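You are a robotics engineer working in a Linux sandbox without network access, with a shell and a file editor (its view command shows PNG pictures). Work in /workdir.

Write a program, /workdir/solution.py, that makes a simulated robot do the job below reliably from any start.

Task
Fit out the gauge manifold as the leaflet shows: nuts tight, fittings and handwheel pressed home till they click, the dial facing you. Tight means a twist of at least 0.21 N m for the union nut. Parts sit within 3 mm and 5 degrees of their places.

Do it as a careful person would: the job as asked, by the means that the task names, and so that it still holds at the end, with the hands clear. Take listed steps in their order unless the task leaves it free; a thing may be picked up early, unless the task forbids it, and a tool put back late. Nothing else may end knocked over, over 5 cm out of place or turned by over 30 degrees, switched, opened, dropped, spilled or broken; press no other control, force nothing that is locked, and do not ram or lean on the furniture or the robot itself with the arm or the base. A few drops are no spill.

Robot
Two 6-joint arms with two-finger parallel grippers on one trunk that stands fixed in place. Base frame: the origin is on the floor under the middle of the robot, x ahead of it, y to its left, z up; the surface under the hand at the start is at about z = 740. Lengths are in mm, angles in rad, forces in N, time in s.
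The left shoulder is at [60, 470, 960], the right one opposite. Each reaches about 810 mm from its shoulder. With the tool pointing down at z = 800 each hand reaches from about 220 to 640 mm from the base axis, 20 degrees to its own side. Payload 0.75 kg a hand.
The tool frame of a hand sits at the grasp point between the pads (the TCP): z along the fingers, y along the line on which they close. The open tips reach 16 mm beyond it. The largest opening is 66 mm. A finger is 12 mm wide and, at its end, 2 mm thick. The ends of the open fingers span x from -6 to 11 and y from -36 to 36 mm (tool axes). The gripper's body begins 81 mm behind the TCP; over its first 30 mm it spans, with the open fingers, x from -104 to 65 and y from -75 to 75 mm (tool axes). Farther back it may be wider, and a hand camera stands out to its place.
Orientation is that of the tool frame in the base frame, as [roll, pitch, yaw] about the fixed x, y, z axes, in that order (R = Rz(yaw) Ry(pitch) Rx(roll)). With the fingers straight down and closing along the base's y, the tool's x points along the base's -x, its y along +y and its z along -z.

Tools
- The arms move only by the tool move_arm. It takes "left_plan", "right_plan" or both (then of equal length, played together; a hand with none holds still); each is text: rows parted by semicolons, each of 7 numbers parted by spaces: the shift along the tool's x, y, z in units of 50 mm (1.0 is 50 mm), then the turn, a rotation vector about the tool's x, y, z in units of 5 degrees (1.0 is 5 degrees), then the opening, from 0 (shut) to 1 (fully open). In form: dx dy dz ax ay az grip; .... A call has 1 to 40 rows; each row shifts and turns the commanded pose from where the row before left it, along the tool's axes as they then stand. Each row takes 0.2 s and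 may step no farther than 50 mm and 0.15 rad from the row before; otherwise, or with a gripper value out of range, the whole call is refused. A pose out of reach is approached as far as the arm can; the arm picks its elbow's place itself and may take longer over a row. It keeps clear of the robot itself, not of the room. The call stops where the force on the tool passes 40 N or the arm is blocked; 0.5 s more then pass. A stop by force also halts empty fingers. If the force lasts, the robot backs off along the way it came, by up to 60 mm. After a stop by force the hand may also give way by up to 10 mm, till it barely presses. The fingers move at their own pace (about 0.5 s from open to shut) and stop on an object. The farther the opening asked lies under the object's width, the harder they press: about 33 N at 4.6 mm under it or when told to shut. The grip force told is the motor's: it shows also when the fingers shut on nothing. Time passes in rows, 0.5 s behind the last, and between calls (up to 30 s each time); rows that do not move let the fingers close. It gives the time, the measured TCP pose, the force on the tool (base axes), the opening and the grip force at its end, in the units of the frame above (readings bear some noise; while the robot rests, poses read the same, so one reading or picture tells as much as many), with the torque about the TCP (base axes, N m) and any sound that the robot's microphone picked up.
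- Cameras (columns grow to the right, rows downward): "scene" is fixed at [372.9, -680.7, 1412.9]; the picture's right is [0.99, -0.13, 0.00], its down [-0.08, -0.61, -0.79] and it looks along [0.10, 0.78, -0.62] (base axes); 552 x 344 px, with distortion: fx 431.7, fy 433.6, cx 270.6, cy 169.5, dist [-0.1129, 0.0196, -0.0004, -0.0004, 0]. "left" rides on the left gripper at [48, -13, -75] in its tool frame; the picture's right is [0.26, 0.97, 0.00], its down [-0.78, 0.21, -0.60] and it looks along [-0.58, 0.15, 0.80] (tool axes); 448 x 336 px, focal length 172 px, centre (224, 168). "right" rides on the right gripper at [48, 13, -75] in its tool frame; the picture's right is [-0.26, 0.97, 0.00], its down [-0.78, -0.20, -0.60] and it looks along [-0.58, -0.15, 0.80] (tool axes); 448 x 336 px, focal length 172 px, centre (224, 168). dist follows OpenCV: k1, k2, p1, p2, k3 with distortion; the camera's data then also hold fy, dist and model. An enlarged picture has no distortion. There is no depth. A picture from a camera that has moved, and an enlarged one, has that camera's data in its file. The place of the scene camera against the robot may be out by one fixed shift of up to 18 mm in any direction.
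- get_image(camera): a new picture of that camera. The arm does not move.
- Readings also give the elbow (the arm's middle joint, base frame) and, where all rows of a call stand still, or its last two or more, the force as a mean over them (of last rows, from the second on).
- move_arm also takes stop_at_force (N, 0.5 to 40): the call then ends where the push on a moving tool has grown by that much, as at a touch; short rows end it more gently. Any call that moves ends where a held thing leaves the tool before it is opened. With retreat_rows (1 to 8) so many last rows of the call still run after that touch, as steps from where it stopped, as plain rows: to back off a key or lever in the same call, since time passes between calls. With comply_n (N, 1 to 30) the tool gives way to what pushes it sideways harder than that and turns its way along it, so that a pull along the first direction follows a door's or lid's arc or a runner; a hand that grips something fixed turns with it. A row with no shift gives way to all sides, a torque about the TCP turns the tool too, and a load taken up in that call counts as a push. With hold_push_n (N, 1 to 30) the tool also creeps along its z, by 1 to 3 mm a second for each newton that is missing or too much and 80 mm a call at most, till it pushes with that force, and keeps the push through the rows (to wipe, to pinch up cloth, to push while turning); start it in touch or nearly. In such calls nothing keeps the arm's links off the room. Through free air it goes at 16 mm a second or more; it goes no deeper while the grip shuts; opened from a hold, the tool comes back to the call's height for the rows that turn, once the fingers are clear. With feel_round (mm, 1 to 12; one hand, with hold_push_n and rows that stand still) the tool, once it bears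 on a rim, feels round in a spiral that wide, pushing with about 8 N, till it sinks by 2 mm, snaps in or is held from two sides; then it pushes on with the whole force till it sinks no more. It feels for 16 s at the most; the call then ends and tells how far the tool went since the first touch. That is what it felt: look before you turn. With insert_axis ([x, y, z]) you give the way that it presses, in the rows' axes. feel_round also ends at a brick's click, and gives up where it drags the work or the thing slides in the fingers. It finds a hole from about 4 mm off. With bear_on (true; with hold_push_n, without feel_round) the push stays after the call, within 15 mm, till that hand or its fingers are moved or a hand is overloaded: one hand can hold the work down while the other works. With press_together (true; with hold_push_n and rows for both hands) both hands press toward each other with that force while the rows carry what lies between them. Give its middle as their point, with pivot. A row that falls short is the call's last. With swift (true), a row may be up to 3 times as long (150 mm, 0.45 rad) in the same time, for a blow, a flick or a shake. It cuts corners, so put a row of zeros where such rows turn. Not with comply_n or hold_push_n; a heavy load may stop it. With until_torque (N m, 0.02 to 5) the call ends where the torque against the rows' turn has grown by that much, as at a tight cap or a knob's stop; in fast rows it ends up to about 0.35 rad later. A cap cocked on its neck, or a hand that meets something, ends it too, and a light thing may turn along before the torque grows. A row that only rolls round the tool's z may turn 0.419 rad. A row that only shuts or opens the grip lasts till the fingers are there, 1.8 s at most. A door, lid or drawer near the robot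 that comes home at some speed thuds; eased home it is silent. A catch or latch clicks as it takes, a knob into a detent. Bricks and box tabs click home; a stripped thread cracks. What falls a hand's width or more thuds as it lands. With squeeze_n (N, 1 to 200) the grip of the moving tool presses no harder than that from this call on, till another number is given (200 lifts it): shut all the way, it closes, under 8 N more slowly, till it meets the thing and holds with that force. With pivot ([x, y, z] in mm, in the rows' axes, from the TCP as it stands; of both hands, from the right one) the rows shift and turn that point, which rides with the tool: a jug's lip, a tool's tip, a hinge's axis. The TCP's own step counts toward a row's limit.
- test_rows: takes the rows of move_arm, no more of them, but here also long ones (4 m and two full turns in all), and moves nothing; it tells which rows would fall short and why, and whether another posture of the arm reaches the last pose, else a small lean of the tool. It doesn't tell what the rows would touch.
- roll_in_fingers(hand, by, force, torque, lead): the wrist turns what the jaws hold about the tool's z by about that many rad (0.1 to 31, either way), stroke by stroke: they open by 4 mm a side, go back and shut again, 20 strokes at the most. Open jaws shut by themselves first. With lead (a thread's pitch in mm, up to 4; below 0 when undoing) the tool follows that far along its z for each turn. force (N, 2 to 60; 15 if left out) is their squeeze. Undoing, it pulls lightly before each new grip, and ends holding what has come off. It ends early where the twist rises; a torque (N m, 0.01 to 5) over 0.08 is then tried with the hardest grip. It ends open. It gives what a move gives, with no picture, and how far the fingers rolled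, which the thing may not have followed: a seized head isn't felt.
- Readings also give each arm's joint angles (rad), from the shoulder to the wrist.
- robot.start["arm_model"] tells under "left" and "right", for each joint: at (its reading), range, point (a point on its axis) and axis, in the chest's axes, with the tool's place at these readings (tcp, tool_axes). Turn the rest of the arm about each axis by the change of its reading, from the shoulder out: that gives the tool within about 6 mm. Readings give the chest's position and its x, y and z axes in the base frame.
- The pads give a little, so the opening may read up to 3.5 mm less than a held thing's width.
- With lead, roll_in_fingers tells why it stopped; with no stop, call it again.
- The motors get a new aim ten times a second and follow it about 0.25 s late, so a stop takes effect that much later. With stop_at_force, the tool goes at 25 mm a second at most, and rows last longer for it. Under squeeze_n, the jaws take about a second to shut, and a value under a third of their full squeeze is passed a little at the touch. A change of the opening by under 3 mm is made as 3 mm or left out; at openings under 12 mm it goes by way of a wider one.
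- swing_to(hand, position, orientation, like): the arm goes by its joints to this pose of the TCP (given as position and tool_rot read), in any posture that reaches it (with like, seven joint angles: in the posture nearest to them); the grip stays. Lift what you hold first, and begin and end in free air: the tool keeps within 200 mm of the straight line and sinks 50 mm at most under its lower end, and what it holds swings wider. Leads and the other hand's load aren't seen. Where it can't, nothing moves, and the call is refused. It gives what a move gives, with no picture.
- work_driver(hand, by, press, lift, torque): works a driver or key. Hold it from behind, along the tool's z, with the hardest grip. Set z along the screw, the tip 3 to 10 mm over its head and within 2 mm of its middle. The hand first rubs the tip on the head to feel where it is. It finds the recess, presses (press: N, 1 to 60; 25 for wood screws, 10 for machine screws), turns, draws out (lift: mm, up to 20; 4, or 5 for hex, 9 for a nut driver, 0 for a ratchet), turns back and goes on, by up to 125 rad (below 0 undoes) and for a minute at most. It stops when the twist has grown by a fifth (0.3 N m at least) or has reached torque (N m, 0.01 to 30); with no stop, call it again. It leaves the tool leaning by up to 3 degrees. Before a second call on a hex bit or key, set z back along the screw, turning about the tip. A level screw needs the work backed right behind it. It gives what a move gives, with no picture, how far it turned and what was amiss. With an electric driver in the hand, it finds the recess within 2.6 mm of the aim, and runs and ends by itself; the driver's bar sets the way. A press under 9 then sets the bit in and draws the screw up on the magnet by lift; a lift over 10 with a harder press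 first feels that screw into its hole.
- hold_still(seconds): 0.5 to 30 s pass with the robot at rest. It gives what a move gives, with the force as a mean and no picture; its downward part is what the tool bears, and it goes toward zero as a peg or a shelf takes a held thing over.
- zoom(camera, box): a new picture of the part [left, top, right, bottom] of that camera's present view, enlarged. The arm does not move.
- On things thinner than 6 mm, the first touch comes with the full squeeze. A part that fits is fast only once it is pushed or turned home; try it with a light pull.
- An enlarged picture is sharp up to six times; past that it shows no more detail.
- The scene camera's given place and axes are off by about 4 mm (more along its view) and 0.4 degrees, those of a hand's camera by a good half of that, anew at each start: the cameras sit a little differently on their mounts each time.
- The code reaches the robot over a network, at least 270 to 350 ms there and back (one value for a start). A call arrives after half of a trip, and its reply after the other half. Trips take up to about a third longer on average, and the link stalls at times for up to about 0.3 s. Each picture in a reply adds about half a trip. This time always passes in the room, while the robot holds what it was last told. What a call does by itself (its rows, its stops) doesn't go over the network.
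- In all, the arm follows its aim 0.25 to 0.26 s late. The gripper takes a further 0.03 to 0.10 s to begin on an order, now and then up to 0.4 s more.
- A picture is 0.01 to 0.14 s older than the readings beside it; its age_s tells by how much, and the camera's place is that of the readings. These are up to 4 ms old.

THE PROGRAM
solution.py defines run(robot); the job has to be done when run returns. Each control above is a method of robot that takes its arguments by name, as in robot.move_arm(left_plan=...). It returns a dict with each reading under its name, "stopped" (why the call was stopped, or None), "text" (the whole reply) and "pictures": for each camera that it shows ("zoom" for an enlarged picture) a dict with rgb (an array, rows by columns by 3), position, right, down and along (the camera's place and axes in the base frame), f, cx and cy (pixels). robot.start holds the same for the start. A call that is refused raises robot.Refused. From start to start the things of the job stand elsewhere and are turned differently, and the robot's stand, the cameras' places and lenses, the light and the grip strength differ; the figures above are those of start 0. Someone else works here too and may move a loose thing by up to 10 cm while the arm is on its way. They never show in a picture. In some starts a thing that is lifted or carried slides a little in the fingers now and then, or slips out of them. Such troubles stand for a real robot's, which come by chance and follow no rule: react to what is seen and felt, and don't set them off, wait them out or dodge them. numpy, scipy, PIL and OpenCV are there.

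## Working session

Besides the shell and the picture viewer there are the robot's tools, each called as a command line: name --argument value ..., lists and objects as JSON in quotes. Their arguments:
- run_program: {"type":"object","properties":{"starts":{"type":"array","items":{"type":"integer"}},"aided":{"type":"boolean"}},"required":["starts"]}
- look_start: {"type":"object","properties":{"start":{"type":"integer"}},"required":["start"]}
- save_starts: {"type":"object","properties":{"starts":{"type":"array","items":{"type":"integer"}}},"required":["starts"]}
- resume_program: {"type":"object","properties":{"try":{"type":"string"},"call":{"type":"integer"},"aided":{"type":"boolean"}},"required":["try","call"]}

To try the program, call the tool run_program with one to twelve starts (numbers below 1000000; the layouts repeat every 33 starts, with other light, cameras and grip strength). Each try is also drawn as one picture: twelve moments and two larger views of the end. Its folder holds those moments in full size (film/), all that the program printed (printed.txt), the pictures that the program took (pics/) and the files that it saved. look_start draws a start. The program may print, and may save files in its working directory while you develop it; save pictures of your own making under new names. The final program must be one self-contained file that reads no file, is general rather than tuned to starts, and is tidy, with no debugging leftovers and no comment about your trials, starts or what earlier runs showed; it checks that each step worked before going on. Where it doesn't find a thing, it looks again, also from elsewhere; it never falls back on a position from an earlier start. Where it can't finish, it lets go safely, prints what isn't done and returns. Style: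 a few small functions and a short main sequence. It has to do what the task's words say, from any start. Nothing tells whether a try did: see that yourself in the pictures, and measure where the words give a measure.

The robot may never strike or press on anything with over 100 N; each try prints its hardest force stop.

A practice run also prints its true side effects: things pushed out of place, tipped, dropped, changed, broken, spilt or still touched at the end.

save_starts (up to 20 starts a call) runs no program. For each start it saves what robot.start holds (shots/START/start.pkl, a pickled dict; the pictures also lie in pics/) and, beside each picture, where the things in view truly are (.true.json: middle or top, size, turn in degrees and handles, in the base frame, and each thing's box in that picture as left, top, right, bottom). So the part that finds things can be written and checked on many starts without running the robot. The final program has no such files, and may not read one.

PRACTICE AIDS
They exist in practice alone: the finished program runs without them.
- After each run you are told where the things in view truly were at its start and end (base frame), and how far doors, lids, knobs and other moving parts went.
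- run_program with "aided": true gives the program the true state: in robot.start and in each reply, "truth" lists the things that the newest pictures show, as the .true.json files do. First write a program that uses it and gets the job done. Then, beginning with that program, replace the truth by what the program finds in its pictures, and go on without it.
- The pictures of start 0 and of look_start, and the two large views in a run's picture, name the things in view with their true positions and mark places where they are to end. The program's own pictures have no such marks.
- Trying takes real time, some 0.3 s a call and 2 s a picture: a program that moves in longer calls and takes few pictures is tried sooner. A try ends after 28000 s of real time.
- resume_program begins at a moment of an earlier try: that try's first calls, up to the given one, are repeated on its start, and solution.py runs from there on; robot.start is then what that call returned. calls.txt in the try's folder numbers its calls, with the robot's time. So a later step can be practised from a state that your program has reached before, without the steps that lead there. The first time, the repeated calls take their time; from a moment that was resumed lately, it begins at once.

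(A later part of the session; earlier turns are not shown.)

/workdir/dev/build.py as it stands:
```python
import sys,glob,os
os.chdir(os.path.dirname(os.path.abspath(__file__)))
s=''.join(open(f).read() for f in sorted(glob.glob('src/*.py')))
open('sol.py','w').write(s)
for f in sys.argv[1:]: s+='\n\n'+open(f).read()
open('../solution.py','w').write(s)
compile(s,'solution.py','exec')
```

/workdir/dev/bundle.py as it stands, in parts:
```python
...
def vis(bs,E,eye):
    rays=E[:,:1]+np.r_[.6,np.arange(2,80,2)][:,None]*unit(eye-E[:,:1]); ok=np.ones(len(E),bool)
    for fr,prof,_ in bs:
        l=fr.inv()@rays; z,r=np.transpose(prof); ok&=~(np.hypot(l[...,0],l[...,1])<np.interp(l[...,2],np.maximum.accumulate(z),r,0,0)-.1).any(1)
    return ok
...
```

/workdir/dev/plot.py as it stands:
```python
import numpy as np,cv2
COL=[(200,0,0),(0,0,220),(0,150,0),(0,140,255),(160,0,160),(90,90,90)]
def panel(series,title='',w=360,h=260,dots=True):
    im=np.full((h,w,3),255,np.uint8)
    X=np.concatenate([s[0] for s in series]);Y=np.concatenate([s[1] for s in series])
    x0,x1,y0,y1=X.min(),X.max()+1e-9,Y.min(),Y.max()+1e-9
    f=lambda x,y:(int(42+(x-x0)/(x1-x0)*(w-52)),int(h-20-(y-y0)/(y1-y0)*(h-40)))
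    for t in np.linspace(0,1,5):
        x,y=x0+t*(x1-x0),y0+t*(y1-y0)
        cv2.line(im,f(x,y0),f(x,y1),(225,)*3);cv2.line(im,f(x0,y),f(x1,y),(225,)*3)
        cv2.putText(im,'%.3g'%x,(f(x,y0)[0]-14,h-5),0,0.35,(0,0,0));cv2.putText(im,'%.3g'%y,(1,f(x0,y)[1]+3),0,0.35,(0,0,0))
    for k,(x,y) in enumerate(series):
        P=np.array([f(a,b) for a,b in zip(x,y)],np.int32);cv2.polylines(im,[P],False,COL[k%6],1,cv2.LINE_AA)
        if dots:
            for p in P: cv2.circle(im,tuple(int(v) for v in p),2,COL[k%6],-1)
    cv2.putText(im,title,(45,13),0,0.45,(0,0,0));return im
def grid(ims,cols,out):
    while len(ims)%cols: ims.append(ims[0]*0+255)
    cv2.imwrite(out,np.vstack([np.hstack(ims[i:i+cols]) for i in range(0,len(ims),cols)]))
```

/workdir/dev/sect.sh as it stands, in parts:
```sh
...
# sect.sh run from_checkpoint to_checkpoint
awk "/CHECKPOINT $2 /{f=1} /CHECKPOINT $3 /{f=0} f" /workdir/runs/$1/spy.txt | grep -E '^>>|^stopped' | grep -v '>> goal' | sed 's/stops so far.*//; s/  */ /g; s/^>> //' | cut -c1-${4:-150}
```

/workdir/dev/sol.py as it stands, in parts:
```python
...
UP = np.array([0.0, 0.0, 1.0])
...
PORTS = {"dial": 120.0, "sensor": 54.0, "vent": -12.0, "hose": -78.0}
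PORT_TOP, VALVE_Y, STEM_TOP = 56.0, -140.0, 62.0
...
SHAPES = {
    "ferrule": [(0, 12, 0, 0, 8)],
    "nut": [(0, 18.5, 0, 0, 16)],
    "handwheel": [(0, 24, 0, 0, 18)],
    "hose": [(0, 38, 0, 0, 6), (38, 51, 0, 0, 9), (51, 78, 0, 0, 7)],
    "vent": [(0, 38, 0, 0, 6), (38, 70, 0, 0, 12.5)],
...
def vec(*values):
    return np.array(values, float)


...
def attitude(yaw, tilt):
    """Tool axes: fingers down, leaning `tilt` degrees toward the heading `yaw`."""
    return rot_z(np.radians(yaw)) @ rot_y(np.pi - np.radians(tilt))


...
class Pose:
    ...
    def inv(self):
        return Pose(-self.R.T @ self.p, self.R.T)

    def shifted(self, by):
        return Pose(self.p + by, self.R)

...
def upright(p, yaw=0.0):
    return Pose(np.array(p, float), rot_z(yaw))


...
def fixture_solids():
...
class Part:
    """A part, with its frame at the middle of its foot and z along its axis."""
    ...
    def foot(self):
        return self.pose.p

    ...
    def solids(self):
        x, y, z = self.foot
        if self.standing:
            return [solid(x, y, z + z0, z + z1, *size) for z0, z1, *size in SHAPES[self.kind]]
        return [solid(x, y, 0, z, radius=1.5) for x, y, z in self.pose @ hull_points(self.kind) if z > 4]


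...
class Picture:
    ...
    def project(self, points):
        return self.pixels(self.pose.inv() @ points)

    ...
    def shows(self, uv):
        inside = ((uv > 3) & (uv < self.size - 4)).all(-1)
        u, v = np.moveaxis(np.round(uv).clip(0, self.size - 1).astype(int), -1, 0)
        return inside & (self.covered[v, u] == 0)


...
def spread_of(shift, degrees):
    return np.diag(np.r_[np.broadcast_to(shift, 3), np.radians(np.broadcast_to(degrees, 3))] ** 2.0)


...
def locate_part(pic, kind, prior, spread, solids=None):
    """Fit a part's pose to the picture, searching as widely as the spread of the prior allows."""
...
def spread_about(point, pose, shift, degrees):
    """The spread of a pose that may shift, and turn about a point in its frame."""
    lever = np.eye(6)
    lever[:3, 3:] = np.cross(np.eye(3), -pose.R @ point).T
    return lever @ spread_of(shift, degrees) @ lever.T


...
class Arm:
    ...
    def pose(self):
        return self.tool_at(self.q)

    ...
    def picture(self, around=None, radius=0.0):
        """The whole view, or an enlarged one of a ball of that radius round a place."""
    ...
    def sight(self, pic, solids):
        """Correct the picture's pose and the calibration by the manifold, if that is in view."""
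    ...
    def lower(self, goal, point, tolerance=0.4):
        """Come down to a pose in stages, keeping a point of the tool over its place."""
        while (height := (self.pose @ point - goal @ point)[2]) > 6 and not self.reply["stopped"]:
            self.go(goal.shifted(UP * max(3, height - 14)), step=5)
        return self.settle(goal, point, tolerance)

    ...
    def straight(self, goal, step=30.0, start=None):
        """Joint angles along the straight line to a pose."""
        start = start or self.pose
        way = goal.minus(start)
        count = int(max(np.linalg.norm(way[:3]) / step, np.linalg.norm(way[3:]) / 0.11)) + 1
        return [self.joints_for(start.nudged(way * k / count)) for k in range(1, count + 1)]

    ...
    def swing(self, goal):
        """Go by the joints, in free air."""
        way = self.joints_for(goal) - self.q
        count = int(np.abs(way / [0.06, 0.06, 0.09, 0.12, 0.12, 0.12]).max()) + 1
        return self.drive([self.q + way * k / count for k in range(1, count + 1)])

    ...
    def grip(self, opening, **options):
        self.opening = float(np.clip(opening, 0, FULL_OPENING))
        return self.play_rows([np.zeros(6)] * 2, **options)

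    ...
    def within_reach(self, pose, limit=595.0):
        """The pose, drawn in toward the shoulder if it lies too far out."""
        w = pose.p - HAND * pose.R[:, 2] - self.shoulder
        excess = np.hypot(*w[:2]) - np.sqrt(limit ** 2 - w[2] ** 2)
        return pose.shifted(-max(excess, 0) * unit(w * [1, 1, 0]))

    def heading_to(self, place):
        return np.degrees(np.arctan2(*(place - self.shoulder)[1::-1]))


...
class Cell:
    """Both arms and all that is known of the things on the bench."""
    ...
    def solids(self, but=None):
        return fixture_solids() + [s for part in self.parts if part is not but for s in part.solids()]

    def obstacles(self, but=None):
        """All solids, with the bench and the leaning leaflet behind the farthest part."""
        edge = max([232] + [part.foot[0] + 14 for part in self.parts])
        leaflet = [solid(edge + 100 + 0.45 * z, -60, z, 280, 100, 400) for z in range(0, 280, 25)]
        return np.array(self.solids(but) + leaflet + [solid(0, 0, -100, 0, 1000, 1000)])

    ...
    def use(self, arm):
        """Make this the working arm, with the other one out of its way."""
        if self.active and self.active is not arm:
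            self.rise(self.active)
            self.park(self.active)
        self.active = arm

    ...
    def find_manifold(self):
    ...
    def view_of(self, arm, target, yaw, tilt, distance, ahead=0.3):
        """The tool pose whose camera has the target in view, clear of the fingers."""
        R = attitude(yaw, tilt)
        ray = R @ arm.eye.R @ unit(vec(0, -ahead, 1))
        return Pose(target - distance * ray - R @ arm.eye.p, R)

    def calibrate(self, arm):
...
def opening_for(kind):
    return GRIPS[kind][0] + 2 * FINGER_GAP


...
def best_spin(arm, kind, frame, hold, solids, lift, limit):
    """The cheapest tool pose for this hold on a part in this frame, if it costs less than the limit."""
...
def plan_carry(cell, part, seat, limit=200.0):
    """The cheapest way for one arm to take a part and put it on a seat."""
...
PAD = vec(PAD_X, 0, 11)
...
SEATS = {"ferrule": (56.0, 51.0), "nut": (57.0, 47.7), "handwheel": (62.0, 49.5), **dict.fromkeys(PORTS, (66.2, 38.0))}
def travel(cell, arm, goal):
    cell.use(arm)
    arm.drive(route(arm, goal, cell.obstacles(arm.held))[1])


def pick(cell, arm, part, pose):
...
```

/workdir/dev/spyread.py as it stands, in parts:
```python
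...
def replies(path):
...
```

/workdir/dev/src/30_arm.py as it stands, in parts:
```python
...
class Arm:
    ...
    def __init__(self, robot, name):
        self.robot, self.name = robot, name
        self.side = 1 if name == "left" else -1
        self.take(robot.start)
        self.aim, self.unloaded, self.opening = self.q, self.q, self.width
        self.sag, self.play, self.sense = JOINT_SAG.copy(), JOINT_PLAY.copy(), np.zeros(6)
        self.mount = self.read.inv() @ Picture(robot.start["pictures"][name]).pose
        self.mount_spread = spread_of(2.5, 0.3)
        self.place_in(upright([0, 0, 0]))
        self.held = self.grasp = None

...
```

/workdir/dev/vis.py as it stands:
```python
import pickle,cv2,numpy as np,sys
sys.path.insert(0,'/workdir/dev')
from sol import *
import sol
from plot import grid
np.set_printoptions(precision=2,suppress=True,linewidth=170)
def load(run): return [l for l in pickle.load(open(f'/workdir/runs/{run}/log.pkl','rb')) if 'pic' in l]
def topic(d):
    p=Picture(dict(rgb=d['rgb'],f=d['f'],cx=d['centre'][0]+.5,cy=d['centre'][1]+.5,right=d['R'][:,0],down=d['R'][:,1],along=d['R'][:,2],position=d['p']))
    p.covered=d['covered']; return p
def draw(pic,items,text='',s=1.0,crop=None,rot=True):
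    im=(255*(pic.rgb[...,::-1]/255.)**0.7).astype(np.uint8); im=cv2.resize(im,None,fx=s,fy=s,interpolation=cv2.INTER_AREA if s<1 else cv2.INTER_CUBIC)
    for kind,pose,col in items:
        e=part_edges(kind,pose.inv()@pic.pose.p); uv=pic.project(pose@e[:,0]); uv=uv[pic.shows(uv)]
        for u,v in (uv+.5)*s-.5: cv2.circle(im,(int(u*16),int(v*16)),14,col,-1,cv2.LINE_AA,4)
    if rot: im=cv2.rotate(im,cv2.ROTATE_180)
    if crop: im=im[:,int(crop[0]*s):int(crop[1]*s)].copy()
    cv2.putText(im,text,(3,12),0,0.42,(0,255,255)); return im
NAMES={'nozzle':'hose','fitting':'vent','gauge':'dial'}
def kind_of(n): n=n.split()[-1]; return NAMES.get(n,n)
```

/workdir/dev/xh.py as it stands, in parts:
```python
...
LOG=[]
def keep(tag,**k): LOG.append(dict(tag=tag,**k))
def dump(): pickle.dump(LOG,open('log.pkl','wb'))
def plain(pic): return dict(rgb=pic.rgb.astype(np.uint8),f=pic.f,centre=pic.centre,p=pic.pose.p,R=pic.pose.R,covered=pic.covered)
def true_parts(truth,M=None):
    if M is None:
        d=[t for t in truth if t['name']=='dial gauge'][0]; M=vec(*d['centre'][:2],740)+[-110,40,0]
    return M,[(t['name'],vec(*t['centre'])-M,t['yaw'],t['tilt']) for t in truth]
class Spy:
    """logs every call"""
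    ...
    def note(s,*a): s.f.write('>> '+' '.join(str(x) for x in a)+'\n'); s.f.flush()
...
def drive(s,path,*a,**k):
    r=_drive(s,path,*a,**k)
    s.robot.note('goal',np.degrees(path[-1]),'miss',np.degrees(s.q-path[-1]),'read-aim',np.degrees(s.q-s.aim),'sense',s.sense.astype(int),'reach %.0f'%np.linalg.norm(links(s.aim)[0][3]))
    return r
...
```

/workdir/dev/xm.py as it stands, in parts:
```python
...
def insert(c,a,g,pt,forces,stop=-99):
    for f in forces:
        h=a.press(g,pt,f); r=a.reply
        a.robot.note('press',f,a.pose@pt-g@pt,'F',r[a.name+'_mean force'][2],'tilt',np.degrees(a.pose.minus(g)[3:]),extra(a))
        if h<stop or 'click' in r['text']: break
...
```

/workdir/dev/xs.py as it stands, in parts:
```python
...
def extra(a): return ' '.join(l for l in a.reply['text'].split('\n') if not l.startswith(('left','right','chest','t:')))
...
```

View /tmp/a.png

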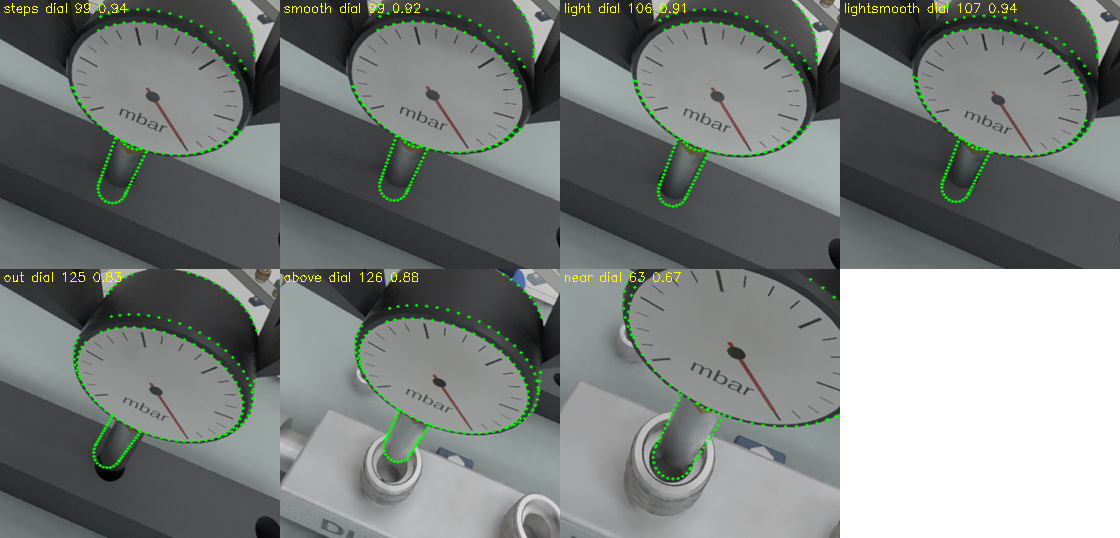

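```bash
cd /workdir/dev; cat > e10.py <<'E'
def snap(c,a,tag,around=None,radius=0,**k):
    p=a.picture(around,radius)
    keep(tag,pic=plain(p),tool=(a.pose.p,a.pose.R),arm=a.name,w=a.width,truth=[(x['name'],vec(*x['centre'])-c.M,x['yaw'],x['tilt']) for x in c.robot.truth],**k); return p
def kind_of(n): n=n.split()[-1]; return {'nozzle':'hose','fitting':'vent','gauge':'dial'}.get(n,n)
def views(c,a,tag,targets,only=None):
    for x,y in targets:
        t=vec(x,y,0); v=c.view_of(a,t,a.heading_to(t),0,290,0.45); v=v.shifted(UP*max(0,170-v.p[2])); a.swing(a.within_reach(v,580))
        a.sight(a.picture(),c.solids()); p=snap(c,a,tag)
        for n,q,_,_ in LOG[-1]['truth']:
            k=kind_of(n)
            if k in SHAPES and q[2]<(30 if only else 14) and p.shows(p.project(q)) and np.linalg.norm(q-p.pose.p)<430: snap(c,a,tag+'zoom',q,65 if k in PORTS else 32,kind=k,at=q)
def run(robot):
    global SPY
    SPY=robot=Spy(robot); c=Cell(robot); M,T=true_parts(robot.start['truth']); rng=np.random.default_rng(int(sum(t[1][0] for t in T))%1000)
    for n,p,_,_ in T:
        k=n.split()[-1]
        if k in('ferrule','nut','handwheel'): c.parts.append(Part(k,upright([p[0],p[1],0])))
    c.M=M; c.find_manifold()
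    for a in c.arms:
        c.calibrate(a); views(c,a,'survey',[(-110,140*a.side-25),(170,140*a.side-25),(100,-25)])
    spots=[(-110,y) for y in(150,-200,40,-100)]*4; n=0
    for kind in('handwheel','nut','nut','nut','ferrule','ferrule','ferrule')+tuple(rng.permutation(list(PORTS))[:2]):
        spot=upright([*spots[n],0 if kind not in PORTS else 20]); n+=1
        ways=[(p,plan_carry(c,p,spot.shifted(UP*60),80)) for p in c.parts if p.kind==kind and not p.fitted]
        ways=[w for w in ways if w[1].arm]
        if not ways: continue
        part,k=min(ways,key=lambda w:w[1].cost); a=k.arm; part.fitted=True
        hold=part.pose.inv()@k.pick; a.opening=opening_for(kind)
        travel(c,a,k.pick.shifted(UP*(part.foot[2]+SHAPES[kind][-1][1]+8-(k.pick@PAD)[2]).clip(15,30)))
        if not c.look_at(a,part): continue
        snap(c,a,'over',part.pose@(UP*SHAPES[kind][-1][1]/2),50 if kind in PORTS else 28,kind=kind,at=part.foot)
        a.lower(part.pose@hold,PAD,0.8); a.grip(0); a.held,a.grasp=part,a.pose.inv()@part.pose
        a.drive(a.straight(a.pose.shifted(UP*(34 if kind in PORTS else 18)),3),push=-1)
        snap(c,a,'held',(a.pose@a.grasp)@(UP*SHAPES[kind][-1][1]/2),52 if kind in PORTS else 26,kind=kind,grasp=(a.grasp.p,a.grasp.R))
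        if kind not in PORTS:
            kk=plan_carry(c,Part(kind,spot),upright([0,-12*0+(VALVE_Y if kind=='handwheel' else -78 if a.side<0 else 120),52]))
            g=best_spin(a,kind,upright([0,VALVE_Y if kind=='handwheel' else -78 if a.side<0 else 120,SEATS[kind][0]+12]),hold,c.obstacles(part),10,200)[1]
            if g: travel(c,a,g); a.sight(a.picture(),c.solids(part)); snap(c,a,'hover',(a.pose@a.grasp)@(UP*SHAPES[kind][-1][1]/2),26,kind=kind,grasp=(a.grasp.p,a.grasp.R))
        travel(c,a,k.place.shifted(UP*30)); a.swing(Pose(a.pose.p,attitude(a.heading_to(spot.p)+rng.uniform(-30,30),rng.uniform(30,65)))); a.grip(66); a.held=None; c.parts.remove(part); robot.note('DROP',kind,a.pose.p,extra(a))
    for a in c.arms:
        c.use(a); views(c,a,'fallen',[(-130,130*a.side-25),(-60,-25)],True)
    dump()
E
python3 build.py xh.py xs.py e10.py
```

```text
(no output)
```

run_program --starts '[1,2,8,9,10,12]' --aided true

```text
start 1: the program crashed; ended at 1 s after 2 calls; force stops 0; side effects: none; picture: runs/028_start1/film.png
truly, at the start (base frame, mm): sealing ferrule middle [634.0, 114.0, 746.0], turned 164.0 degrees; sealing ferrule middle [443.0, 84.0, 746.0], turned 60.0 degrees; sealing ferrule middle [282.0, 128.0, 746.0], turned -4.0 degrees; union nut middle [356.0, 139.0, 749.0], turned -19.0 degrees; dial gauge middle [520.0, 110.0, 792.0], turned -90.0 degrees; union nut middle [282.0, -24.0, 749.0], turned -109.0 degrees; vacuum sensor middle [520.0, 250.0, 792.0], turned -90.0 degrees; union nut middle [401.0, -66.0, 749.0], turned 113.0 degrees; vent fitting middle [520.0, 40.0, 779.0], turned -90.0 degrees; union nut middle [469.0, -59.0, 749.0], turned -162.0 degrees; hose nozzle middle [520.0, 180.0, 783.0],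 turned -90.0 degrees; valve handwheel middle [312.0, 297.0, 752.0], turned -18.0 degrees
truly, at the end (base frame, mm): sealing ferrule middle [634.0, 114.0, 746.0], turned 164.0 degrees; sealing ferrule middle [443.0, 84.0, 746.0], turned 60.0 degrees; sealing ferrule middle [282.0, 128.0, 746.0], turned -4.0 degrees; union nut middle [356.0, 139.0, 749.0], turned -19.0 degrees; dial gauge middle [520.0, 110.0, 792.0], turned -90.0 degrees; union nut middle [282.0, -24.0, 749.0], turned -109.0 degrees; vacuum sensor middle [520.0, 250.0, 792.0], turned -90.0 degrees; union nut middle [401.0, -66.0, 749.0], turned 113.0 degrees; vent fitting middle [520.0, 40.0, 779.0], turned -90.0 degrees; union nut middle [469.0, -59.0, 749.0], turned -162.0 degrees; hose nozzle middle [520.0, 180.0, 783.0], turned -90.0 degrees; valve handwheel middle [312.0, 297.0, 752.0], turned -18.0 degrees
Traceback (most recent call last):
  File "solution.py", line 1334, in run
    c.M=M; c.find_manifold()
           ~~~~~~~~~~~~~~~^^
  File "solution.py", line 902, in find_manifold
    self.park(arm)
    ~~~~~~~~~^^^^^
  File "solution.py", line 884, in park
    arm.swing(self.parked(arm))
    ~~~~~~~~~^^^^^^^^^^^^^^^^^^
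  File "solution.py", line 824, in swing
    return self.drive([self.q + way * k / count for k in range(1, count + 1)])
           ~~~~~~~~~~^^^^^^^^^^^^^^^^^^^^^^^^^^^^^^^^^^^^^^^^^^^^^^^^^^^^^^^^^
  File "solution.py", line 1240, in drive
    r=_drive(s,path,*a,**k)
  File "solution.py", line 759, in drive
    reply = self.play_rows(self.rows_through(aims) + [np.zeros(6)], **options)
  File "solution.py", line 742, in play_rows
    if self.take(self.robot.move_arm(**{self.name + "_plan": plan}, **options))["stopped"]:
                 ~~~~~~~~~~~~~~~~~~~^^^^^^^^^^^^^^^^^^^^^^^^^^^^^^^^^^^^^^^^^^
  File "solution.py", line 1229, in call
    r=fn(**k); s.n+=1
Refused: 1.00152 is not a number from 0 to 1

start 2: the program crashed; ended at 231 s after 135 calls; force stops 0; side effects: manifold nut on the floor; picture: runs/028_start2/film.png
truly, at the start (base frame, mm): sealing ferrule middle [522.0, -7.0, 746.0], turned 60.0 degrees; sealing ferrule middle [418.0, -63.0, 746.0], turned 12.0 degrees; sealing ferrule middle [326.0, -61.0, 746.0], turned -153.0 degrees; sealing ferrule middle [383.0, 173.0, 746.0], turned 97.0 degrees; union nut middle [498.0, -99.0, 749.0], turned 80.0 degrees; dial gauge middle [570.0, -90.0, 792.0], turned -90.0 degrees; union nut middle [484.0, 143.0, 749.0], turned -64.0 degrees; vacuum sensor middle [570.0, 50.0, 792.0], turned -90.0 degrees; union nut middle [402.0, 111.0, 749.0], turned 21.0 degrees; vent fitting middle [570.0, -160.0, 779.0], turned -90.0 degrees; union nut middle [668.0, -100.0, 749.0], turned 25.0 degrees; hose nozzle middle [570.0, -20.0, 783.0], turned -90.0 degrees; valve handwheel middle [316.0, 70.0, 752.0], turned -136.0 degrees
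truly, at the end (base frame, mm): 
Traceback (most recent call last):
  File "solution.py", line 1346, in run
    if not c.look_at(a,part): continue
           ~~~~~~~~~^^^^^^^^
  File "solution.py", line 1308, in look_truth
    t=min(T,key=lambda t:np.hypot(*(t-part.foot)[:2])); d=np.hypot(*(t-part.foot)[:2]); part.pose=upright([*t[:2],0]); c.robot.note('look',d); return d<4
ValueError: min() iterable argument is empty

start 8: the program ran to its end; ended at 576 s after 322 calls; force stops 2, the hardest at 62 N; side effects: manifold wheel on the floor; picture: runs/028_start8/film.png
truly, at the start (base frame, mm): sealing ferrule middle [407.0, 254.0, 746.0], turned -54.0 degrees; sealing ferrule middle [477.0, -2.0, 746.0], turned -81.0 degrees; sealing ferrule middle [416.0, 48.0, 746.0], turned 5.0 degrees; sealing ferrule middle [324.0, 113.0, 746.0], turned -161.0 degrees; union nut middle [547.0, -112.0, 749.0], turned 153.0 degrees; dial gauge middle [620.0, 10.0, 792.0], turned -90.0 degrees; union nut middle [310.0, 258.0, 749.0], turned -10.0 degrees; vacuum sensor middle [620.0, 150.0, 792.0], turned -90.0 degrees; union nut middle [357.0, -207.0, 749.0], turned -119.0 degrees; vent fitting middle [620.0, -60.0, 779.0], turned -90.0 degrees; union nut middle [422.0, -32.0, 749.0], turned 7.0 degrees; hose nozzle middle [620.0, 80.0, 783.0], turned -90.0 degrees; valve handwheel middle [402.0, 198.0, 752.0], turned 155.0 degrees
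truly, at the end (base frame, mm):

start 9: the program crashed; ended at 233 s after 133 calls; force stops 0; side effects: none; picture: runs/028_start9/film.png
truly, at the start (base frame, mm): sealing ferrule middle [292.0, -27.0, 746.0], turned 72.0 degrees; sealing ferrule middle [329.0, -39.0, 746.0], turned 100.0 degrees; sealing ferrule middle [376.0, 48.0, 746.0], turned -45.0 degrees; sealing ferrule middle [492.0, 186.0, 746.0], turned -54.0 degrees; union nut middle [638.0, -156.0, 749.0], turned 83.0 degrees; dial gauge middle [570.0, -40.0, 792.0], turned -90.0 degrees; union nut middle [346.0, -213.0, 749.0], turned 32.0 degrees; vacuum sensor middle [570.0, 100.0, 792.0], turned -90.0 degrees; union nut middle [642.0, 44.0, 749.0], turned -109.0 degrees; vent fitting middle [570.0, -110.0, 779.0], turned -90.0 degrees; union nut middle [576.0, -193.0, 749.0], turned -130.0 degrees; hose nozzle middle [570.0, 30.0, 783.0], turned -90.0 degrees; valve handwheel middle [297.0, -130.0, 752.0], turned 37.0 degrees
truly, at the end (base frame, mm): 
Traceback (most recent call last):
  File "solution.py", line 1346, in run
    if not c.look_at(a,part): continue
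           ~~~~~~~~~^^^^^^^^
  File "solution.py", line 1308, in look_truth
    t=min(T,key=lambda t:np.hypot(*(t-part.foot)[:2])); d=np.hypot(*(t-part.foot)[:2]); part.pose=upright([*t[:2],0]); c.robot.note('look',d); return d<4
ValueError: min() iterable argument is empty

start 10: the program crashed; ended at 1 s after 2 calls; force stops 0; side effects: none; picture: runs/028_start10/film.png
truly, at the start (base frame, mm): sealing ferrule middle [344.0, 26.0, 746.0], turned 163.0 degrees; sealing ferrule middle [381.0, 64.0, 746.0], turned 57.0 degrees; sealing ferrule middle [367.0, -175.0, 746.0], turned -104.0 degrees; union nut middle [353.0, -57.0, 749.0], turned -173.0 degrees; dial gauge middle [570.0, -40.0, 792.0], turned -90.0 degrees; union nut middle [502.0, -14.0, 749.0], turned -105.0 degrees; vacuum sensor middle [570.0, 100.0, 792.0], turned -90.0 degrees; union nut middle [328.0, 172.0, 749.0], turned 149.0 degrees; vent fitting middle [570.0, -110.0, 779.0], turned -90.0 degrees; union nut middle [332.0, -129.0, 749.0], turned -177.0 degrees; hose nozzle middle [570.0, 30.0, 783.0], turned -90.0 degrees; valve handwheel middle [298.0, -215.0, 752.0], turned 84.0 degrees; wear plate middle [560.0, -635.0, 752.0], turned -90.0 degrees
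truly, at the end (base frame, mm): sealing ferrule middle [344.0, 26.0, 746.0], turned 163.0 degrees; sealing ferrule middle [497.0, 130.0, 746.0], turned 109.0 degrees; sealing ferrule middle [381.0, 64.0, 746.0], turned 57.0 degrees; sealing ferrule middle [367.0, -175.0, 746.0], turned -104.0 degrees; union nut middle [353.0, -57.0, 749.0], turned -173.0 degrees; dial gauge middle [570.0, -40.0, 792.0], turned -90.0 degrees; union nut middle [502.0, -14.0, 749.0], turned -105.0 degrees; vacuum sensor middle [570.0, 100.0, 792.0], turned -90.0 degrees; union nut middle [328.0, 172.0, 749.0], turned 149.0 degrees; vent fitting middle [570.0, -110.0, 779.0], turned -90.0 degrees; union nut middle [332.0, -129.0, 749.0], turned -177.0 degrees; hose nozzle middle [570.0, 30.0, 783.0], turned -90.0 degrees; valve handwheel middle [298.0, -215.0, 752.0], turned 84.0 degrees; wear plate middle [560.0, -635.0, 752.0], turned -90.0 degrees
Traceback (most recent call last):
  File "solution.py", line 1334, in run
    c.M=M; c.find_manifold()
           ~~~~~~~~~~~~~~~^^
  File "solution.py", line 902, in find_manifold
    self.park(arm)
    ~~~~~~~~~^^^^^
  File "solution.py", line 884, in park
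    arm.swing(self.parked(arm))
    ~~~~~~~~~^^^^^^^^^^^^^^^^^^
  File "solution.py", line 824, in swing
    return self.drive([self.q + way * k / count for k in range(1, count + 1)])
           ~~~~~~~~~~^^^^^^^^^^^^^^^^^^^^^^^^^^^^^^^^^^^^^^^^^^^^^^^^^^^^^^^^^
  File "solution.py", line 1240, in drive
    r=_drive(s,path,*a,**k)
  File "solution.py", line 759, in drive
    reply = self.play_rows(self.rows_through(aims) + [np.zeros(6)], **options)
  File "solution.py", line 742, in play_rows
    if self.take(self.robot.move_arm(**{self.name + "_plan": plan}, **options))["stopped"]:
                 ~~~~~~~~~~~~~~~~~~~^^^^^^^^^^^^^^^^^^^^^^^^^^^^^^^^^^^^^^^^^^
  File "solution.py", line 1229, in call
    r=fn(**k); s.n+=1
Refused: 1.00152 is not a number from 0 to 1

start 12: the program ran to its end; ended at 424 s after 245 calls; force stops 7, the hardest at 52 N; side effects: none; picture: runs/028_start12/film.png
truly, at the start (base frame, mm): sealing ferrule middle [408.0, 221.0, 746.0], turned 165.0 degrees; sealing ferrule middle [407.0, 159.0, 746.0], turned -69.0 degrees; sealing ferrule middle [552.0, 156.0, 746.0], turned 49.0 degrees; sealing ferrule middle [538.0, 214.0, 746.0], turned -167.0 degrees; union nut middle [419.0, -178.0, 749.0], turned 113.0 degrees; dial gauge middle [620.0, -40.0, 792.0], turned -90.0 degrees; union nut middle [325.0, -101.0, 749.0], turned 4.0 degrees; vacuum sensor middle [620.0, 100.0, 792.0], turned -90.0 degrees; union nut middle [437.0, 3.0, 749.0], turned -167.0 degrees; vent fitting middle [620.0, -110.0, 779.0], turned -90.0 degrees; union nut middle [387.0, 87.0, 749.0], turned 19.0 degrees; hose nozzle middle [620.0, 30.0, 783.0], turned -90.0 degrees; valve handwheel middle [640.0, 185.0, 752.0], turned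 135.0 degrees
truly, at the end (base frame, mm):
```

```bash
cd /workdir/dev; python3 - <<'E'
from vis import *
import glob
for r in sorted(glob.glob('/workdir/runs/028_*')):
    r=r.split('/')[-1]
    try: L=load(r)
    except Exception as e: print(r,'no log'); continue
    T={}
    for l in L:
        if l['tag'].startswith('fallen'):
            for n,q,y,t in l['truth']:
                if kind_of(n) in SHAPES and t>3: T[(kind_of(n),round(q[0]/4),round(q[1]/4))]=f"{kind_of(n)}({q[0]:.0f},{q[1]:.0f},{q[2]:.0f})t{t}"
    print(r,len(L),' '.join(T.values()))
E
```

```text
028_start1 no log
028_start10 no log
028_start12 56 nut(-103,-191,107)t62 handwheel(-118,53,12)t59
028_start2 no log
028_start8 51 vent(-136,116,11)t85
028_start9 no log
```

```bash
cd /workdir/dev; sed -i 's/self.aim, self.unloaded, self.opening = self.q, self.q, self.width/self.aim, self.unloaded, self.opening = self.q, self.q, FULL_OPENING/' src/30_arm.py; for r in 8 12; do echo == $r; grep -E '^>> (DROP|BEGIN travel|look)|^stopped' ../runs/028_start$r/spy.txt | sed 's/stops so far.*//' | cut -c1-130 | head -40; done; python3 - <<'E'
import sys; sys.path.insert(0,'/workdir/dev')
from vis import *
ims=[]
for r in('028_start8','028_start12'):
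    L=load(r)
    for i,l in enumerate(L):
        if l['tag'] in('fallenzoom','hover') : ims.append(draw(topic(l['pic']),[],f"{i} {l['tag']} {l['kind']}",0.55))
print(len(ims)); grid(ims[:30],6,'/tmp/a.png')
E
```

```text
== 8
>> look 0.0
>> DROP handwheel [-106.94  146.78  120.46] heard: thud, thud
>> look 0.0
>> DROP nut [-104.87 -200.58  111.09] heard: thud
>> look 0.0
>> DROP nut [-104.24   38.68  112.99] 
>> look 0.0
>> DROP nut [-107.6   -93.63  111.88] 
>> look 5.830951894845301
>> look 0.0
>> DROP ferrule [-107.11 -198.33  124.98] heard: thud
>> look 0.0
>> DROP ferrule [-102.87   40.44  116.84] heard: thud
stopped in row 2 (left hand): the force on the tool passed its limit at 62 N (the readings are from after the stop); the commanded
stopped in row 22 (left hand): the force on the tool passed its limit at 40 N (the readings are from after the stop); the commande
>> DROP sensor [111.77  97.76  70.05] 
>> DROP vent [-135.55  117.73  157.15] heard: thud 
== 12
>> look 0.0
>> DROP handwheel [-105.49  145.53  123.61] heard: thud, thud
>> look 0.0
>> DROP nut [-108.89 -193.69  114.96] 
>> look 0.0
>> DROP nut [-103.76   34.41  114.02] 
>> look 0.0
>> DROP nut [-103.59  -96.47  109.15] 
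>> look 1726.1853898118823
>> look 0.0
>> DROP ferrule [-113.97 -189.52  103.68] 
>> look 0.0
stopped in row 3 (left hand): the force on the tool passed its limit at 52 N (the readings are from after the stop); the commanded
>> DROP ferrule [-76.12  76.69 126.39] 
stopped in row 3 (left hand): the force on the tool passed its limit at 40 N (the readings are from after the stop); the commanded
>> DROP sensor [103.76 106.69  64.62] 
stopped in row 7 (left hand): the held thing left the tool; the commanded pose is now the measured one
stopped in row 8 (left hand): the force on the tool passed its limit at 40 N (the readings are from after the stop); the commanded
stopped in row 5 (left hand): the force on the tool passed its limit at 40 N (the readings are from after the stop); the commanded
>> DROP hose [113.9   58.9   77.51] 
stopped in row 4 (left hand): the force on the tool passed its limit at 48 N (the readings are from after the stop); the commanded
stopped in row 5 (left hand): the force on the tool passed its limit at 45 N (the readings are from after the stop); the commanded
stopped in row 2 (left hand): the force on the tool passed its limit at 40 N (the readings are from after the stop); the commanded
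14
```

View /tmp/a.png

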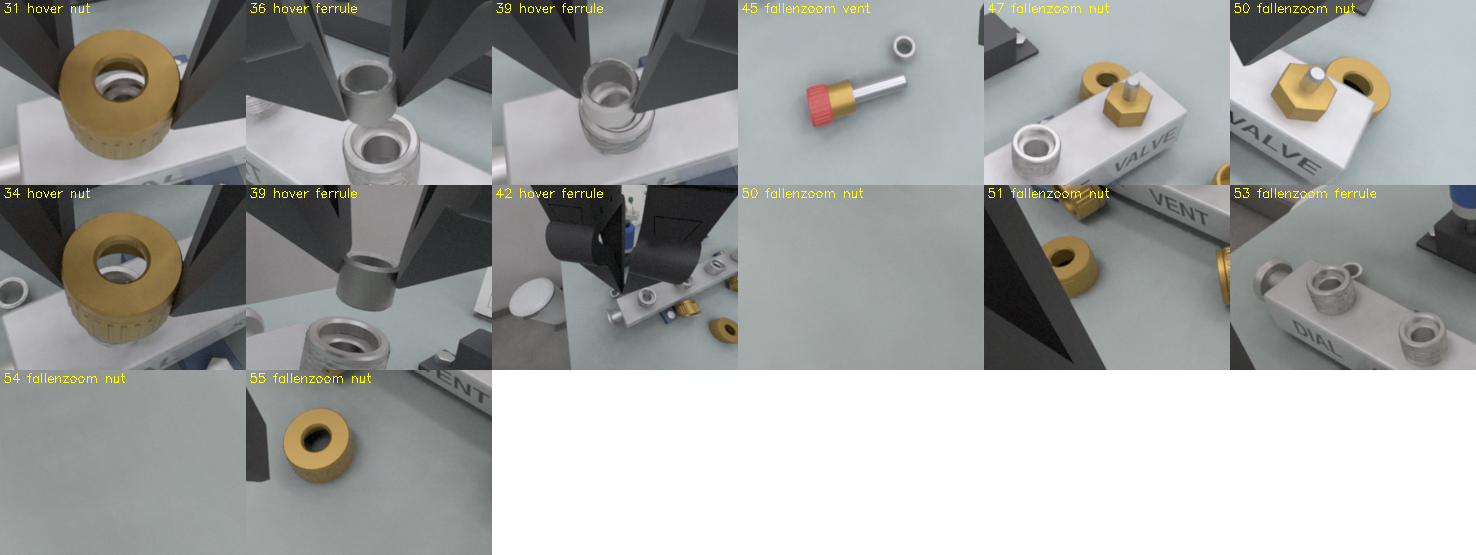

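```bash
cd /workdir/runs; n=$(grep -n "limit at 62 N" 028_start8/spy.txt | head -1 | cut -d: -f1); sed -n "$((n-42)),$((n+16))p" 028_start8/spy.txt | grep -v '^right' | grep -v '^chest' | cut -c1-260
```

```text
left_tool_rot: [3.113, 0.408, 2.567]
left_wrist_force: [22.1, -12.2, -29.5]
left_ft_torque: [-0.52, -0.67, -0.15]
left_grip_width: 27.6
left_finger_force: 32.7
left_joint angles: [0.525, 0.949, 0.0, 0.972, -0.012, 0.812, -0.037]
left_elbow: [301.0, 330.1, 1086.1]
left joints allow a turn about the tool's z of: [2.967, -2.967]
>> goal [-30.09  51.71  54.5    0.69  49.56   1.77] miss [-0.    2.65  1.19 -0.   -3.03  0.35] read-aim [-0.16  3.79  1.52  0.24 -3.07  0.28] sense [ 0 -1 -1  0  1  0] reach 564
#287 zoom {'camera': 'left', 'box': [100, 57, 348, 242]}
#288 move_arm {'left_plan': '16 rows'}
t: 504.3
left_position: [615.2, 150.4, 800.1]
left_tool_rot: [3.114, 0.412, 2.567]
left_wrist_force: [10.8, -6.5, 0.7]
left_ft_torque: [0.14, 0.4, 0.0]
left_grip_width: 27.6
left_finger_force: 33.2
left_joint angles: [0.524, 0.951, 0.0, 0.969, -0.01, 0.81, -0.04]
left_elbow: [301.0, 330.1, 1086.1]
left joints allow a turn about the tool's z of: [2.967, -2.967]
stops so far: 1, the hardest at 62 N
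stopped in row 2 (left hand): the force on the tool passed its limit at 62 N (the readings are from after the stop); the commanded pose is now the measured one
>> goal [-56.69  41.09  57.71  -0.93  56.96   5.79] miss [ 26.65  13.39  -2.2    1.5  -10.56  -3.5 ] read-aim [0. 0. 0. 0. 0. 0.] sense [ 0  1  1 -1 -1  1] reach 561
#289 move_arm {'left_plan': '22 rows'}
t: 509.6
left_position: [619.6, 145.0, 810.0]
left_tool_rot: [3.114, 0.946, 2.505]
left_wrist_force: [5.8, -2.8, -4.8]
left_ft_torque: [-0.3, -0.21, 0.02]
left_grip_width: 23.6
left_finger_force: 32.8
left_joint angles: [0.501, 0.813, 0.0, 1.471, 2.377, 0.119, -2.461]
left_elbow: [287.1, 345.9, 1123.0]
```

```bash
cd /workdir/runs; n=$(grep -n "limit at 62 N" 028_start8/spy.txt | head -1 | cut -d: -f1); sed -n "$((n-190)),$((n-40))p" 028_start8/spy.txt | grep -E '^(#|>>|left_(pos|tool|wrist|grip))' | cut -c1-200 | paste -sd' ' | sed 's/ #/\n#/g; s/left_//g; s/  */ /g' | cut -c1-330; python3 - <<'E'
import sys; sys.path.insert(0,'/workdir/dev')
from vis import *
ims=[]
for r in('028_start8','028_start12'):
    L=load(r)
    for i,l in enumerate(L):
        if l['tag'] in('over','held') and l['kind'] in PORTS : ims.append(draw(topic(l['pic']),[],f"{r[-2:]} {i} {l['tag']} {l['kind']}",0.8))
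grid(ims,4,'/tmp/a.png')
E
```

```text
>> goal [-30.06 51.9 53.88 0.69 49.93 1.83] miss [ 0.43 2.68 1.9 -0.02 1.05 -1.03] read-aim [-0.17 0.03 1.18 0.23 -0.12 -0.2 ] sense [-1 1 -1 0 1 0] reach 563
#280 move_arm {'plan': '2 rows'} position: [616.4, 154.2, 797.5] tool_rot: [3.123, 0.408, 2.597] wrist_force: [-5.0, 3.3, 1.9] grip_width: 38.8 >> goal [-30.07 54.57 55.78 0.68 45.1 1.85] miss [ 0.36 0.02 0.02 0. 1.08 -0.93] read-aim [-0.02 0.86 1.03 0.23 0.64 -0.25] sense [-1 0 0 0 -1 1] reach 563
#281 move_arm {'plan': '2 rows'} position: [618.5, 150.4, 799.1] tool_rot: [3.121, 0.429, 2.59] wrist_force: [1.3, -0.5, -0.4] grip_width: 38.8 >> goal [-30.06 54.59 55.8 0.68 44.95 1.84] miss [ 0.14 0.03 -0.1 0. 0.15 -0.76] read-aim [-0.06 1.13 0.88 0.24 0.25 -0.55] sense [-1 0 0 0 -1 1] reach 563
#282 move_arm {'plan': '2 rows'} position: [618.6, 150.1, 799.3] tool_rot: [3.115, 0.431, 2.574] wrist_force: [-5.1, 3.7, -0.4] grip_width: 38.8 >> goal [-30.06 54.62 55.7 0.68 45.07 1.84] miss [ 0.14 -0. 0. -0.09 -0.09 0.06] read-aim [ 0.01 1.2 0.86 0.14 0.09 -0.11] sense [-1 0 0 0 -1 1] reach 563
#283 move_arm {'plan': '2 rows'} position: [618.6, 150.0, 799.4] tool_rot: [3.115, 0.431, 2.574] wrist_force: [7.6, -3.7, -1.1] grip_width: 38.8 >> goal [-30.04 54.62 55.7 0.58 45.07 1.9 ] miss [ 0.11 -0. -0. -0. -0.09 -0. ] read-aim [ 0.05 1.22 0.86 0.14 -0.16 0.01] sense [-1 0 0 0 1 0] reach 563
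#284 move_arm {'plan': '2 rows'} position: [618.4, 149.9, 799.3] tool_rot: [3.115, 0.431, 2.574] wrist_force: [7.9, -4.4, -0.1] grip_width: 38.8 >> goal [-30.04 54.61 55.7 0.58 45.07 1.9 ] miss [ 0.06 -0.03 0.09 0.01 -0.11 -0.01] read-aim [ 0.05 1.19 0.94 0.15 -0.23 0.04] sense [-1 0 0 0 1 0] reach 563 >> settle 5 [-0.33 -0.55 1
#285 move_arm {'plan': '2 rows'} position: [616.7, 149.4, 799.5] tool_rot: [3.116, 0.422, 2.573] wrist_force: [-2.2, 1.2, 0.7] grip_width: 27.8
#286 move_arm {'plan': '13 rows'} position: [614.4, 150.7, 800.4] tool_rot: [3.113, 0.408, 2.567] wrist_force: [22.1, -12.2, -29.5]
```

View /tmp/a.png

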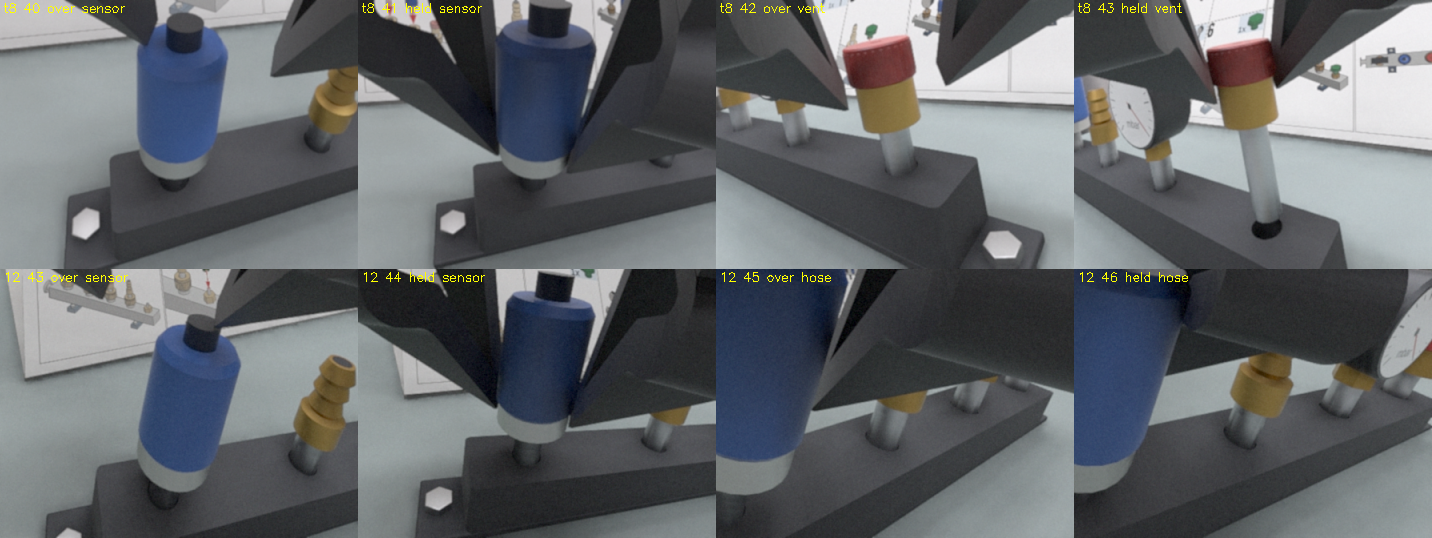

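```bash
cd /workdir/dev
cat > t_loose.py <<'E'
from vis import *
ims=[];out=[]
for run in('028_start8','028_start12'):
    for i,l in enumerate(load(run)):
        if l['tag'] not in('surveyzoom','over','held','hover') or l['kind'] in PORTS: continue
        k=l['kind']; pic=topic(l['pic']); tool=Pose(*l['tool'])
        if 'grasp' in l: prior=tool@Pose(*l['grasp']); sp=spread_about(prior.inv()@(tool@PAD),prior,1.0,[2,2,.1])
        else: prior=upright([*l['at'][:2],0]); sp=spread_of([1.5,1.5,.5],[.2,.2,.1])
        f=locate_part(pic,k,prior,sp,fixture_solids())
        if f.share>.3: out.append((run,i,l['tag'],k,prior,sp,f.pose,l['pic']))
        if l['tag']!='surveyzoom' or k=='handwheel' or i%3==0: ims.append(draw(pic,[(k,f.pose,(0,255,0))],f"{l['tag']} {f.found} {f.share:.2f}",0.6,(70,380)))
pickle.dump(out,open('/tmp/fits2.pkl','wb')); print(len(ims))
grid(ims[:40],8,'/tmp/a.png')
E
python3 build.py; python3 t_loose.py
```

```text
45
```

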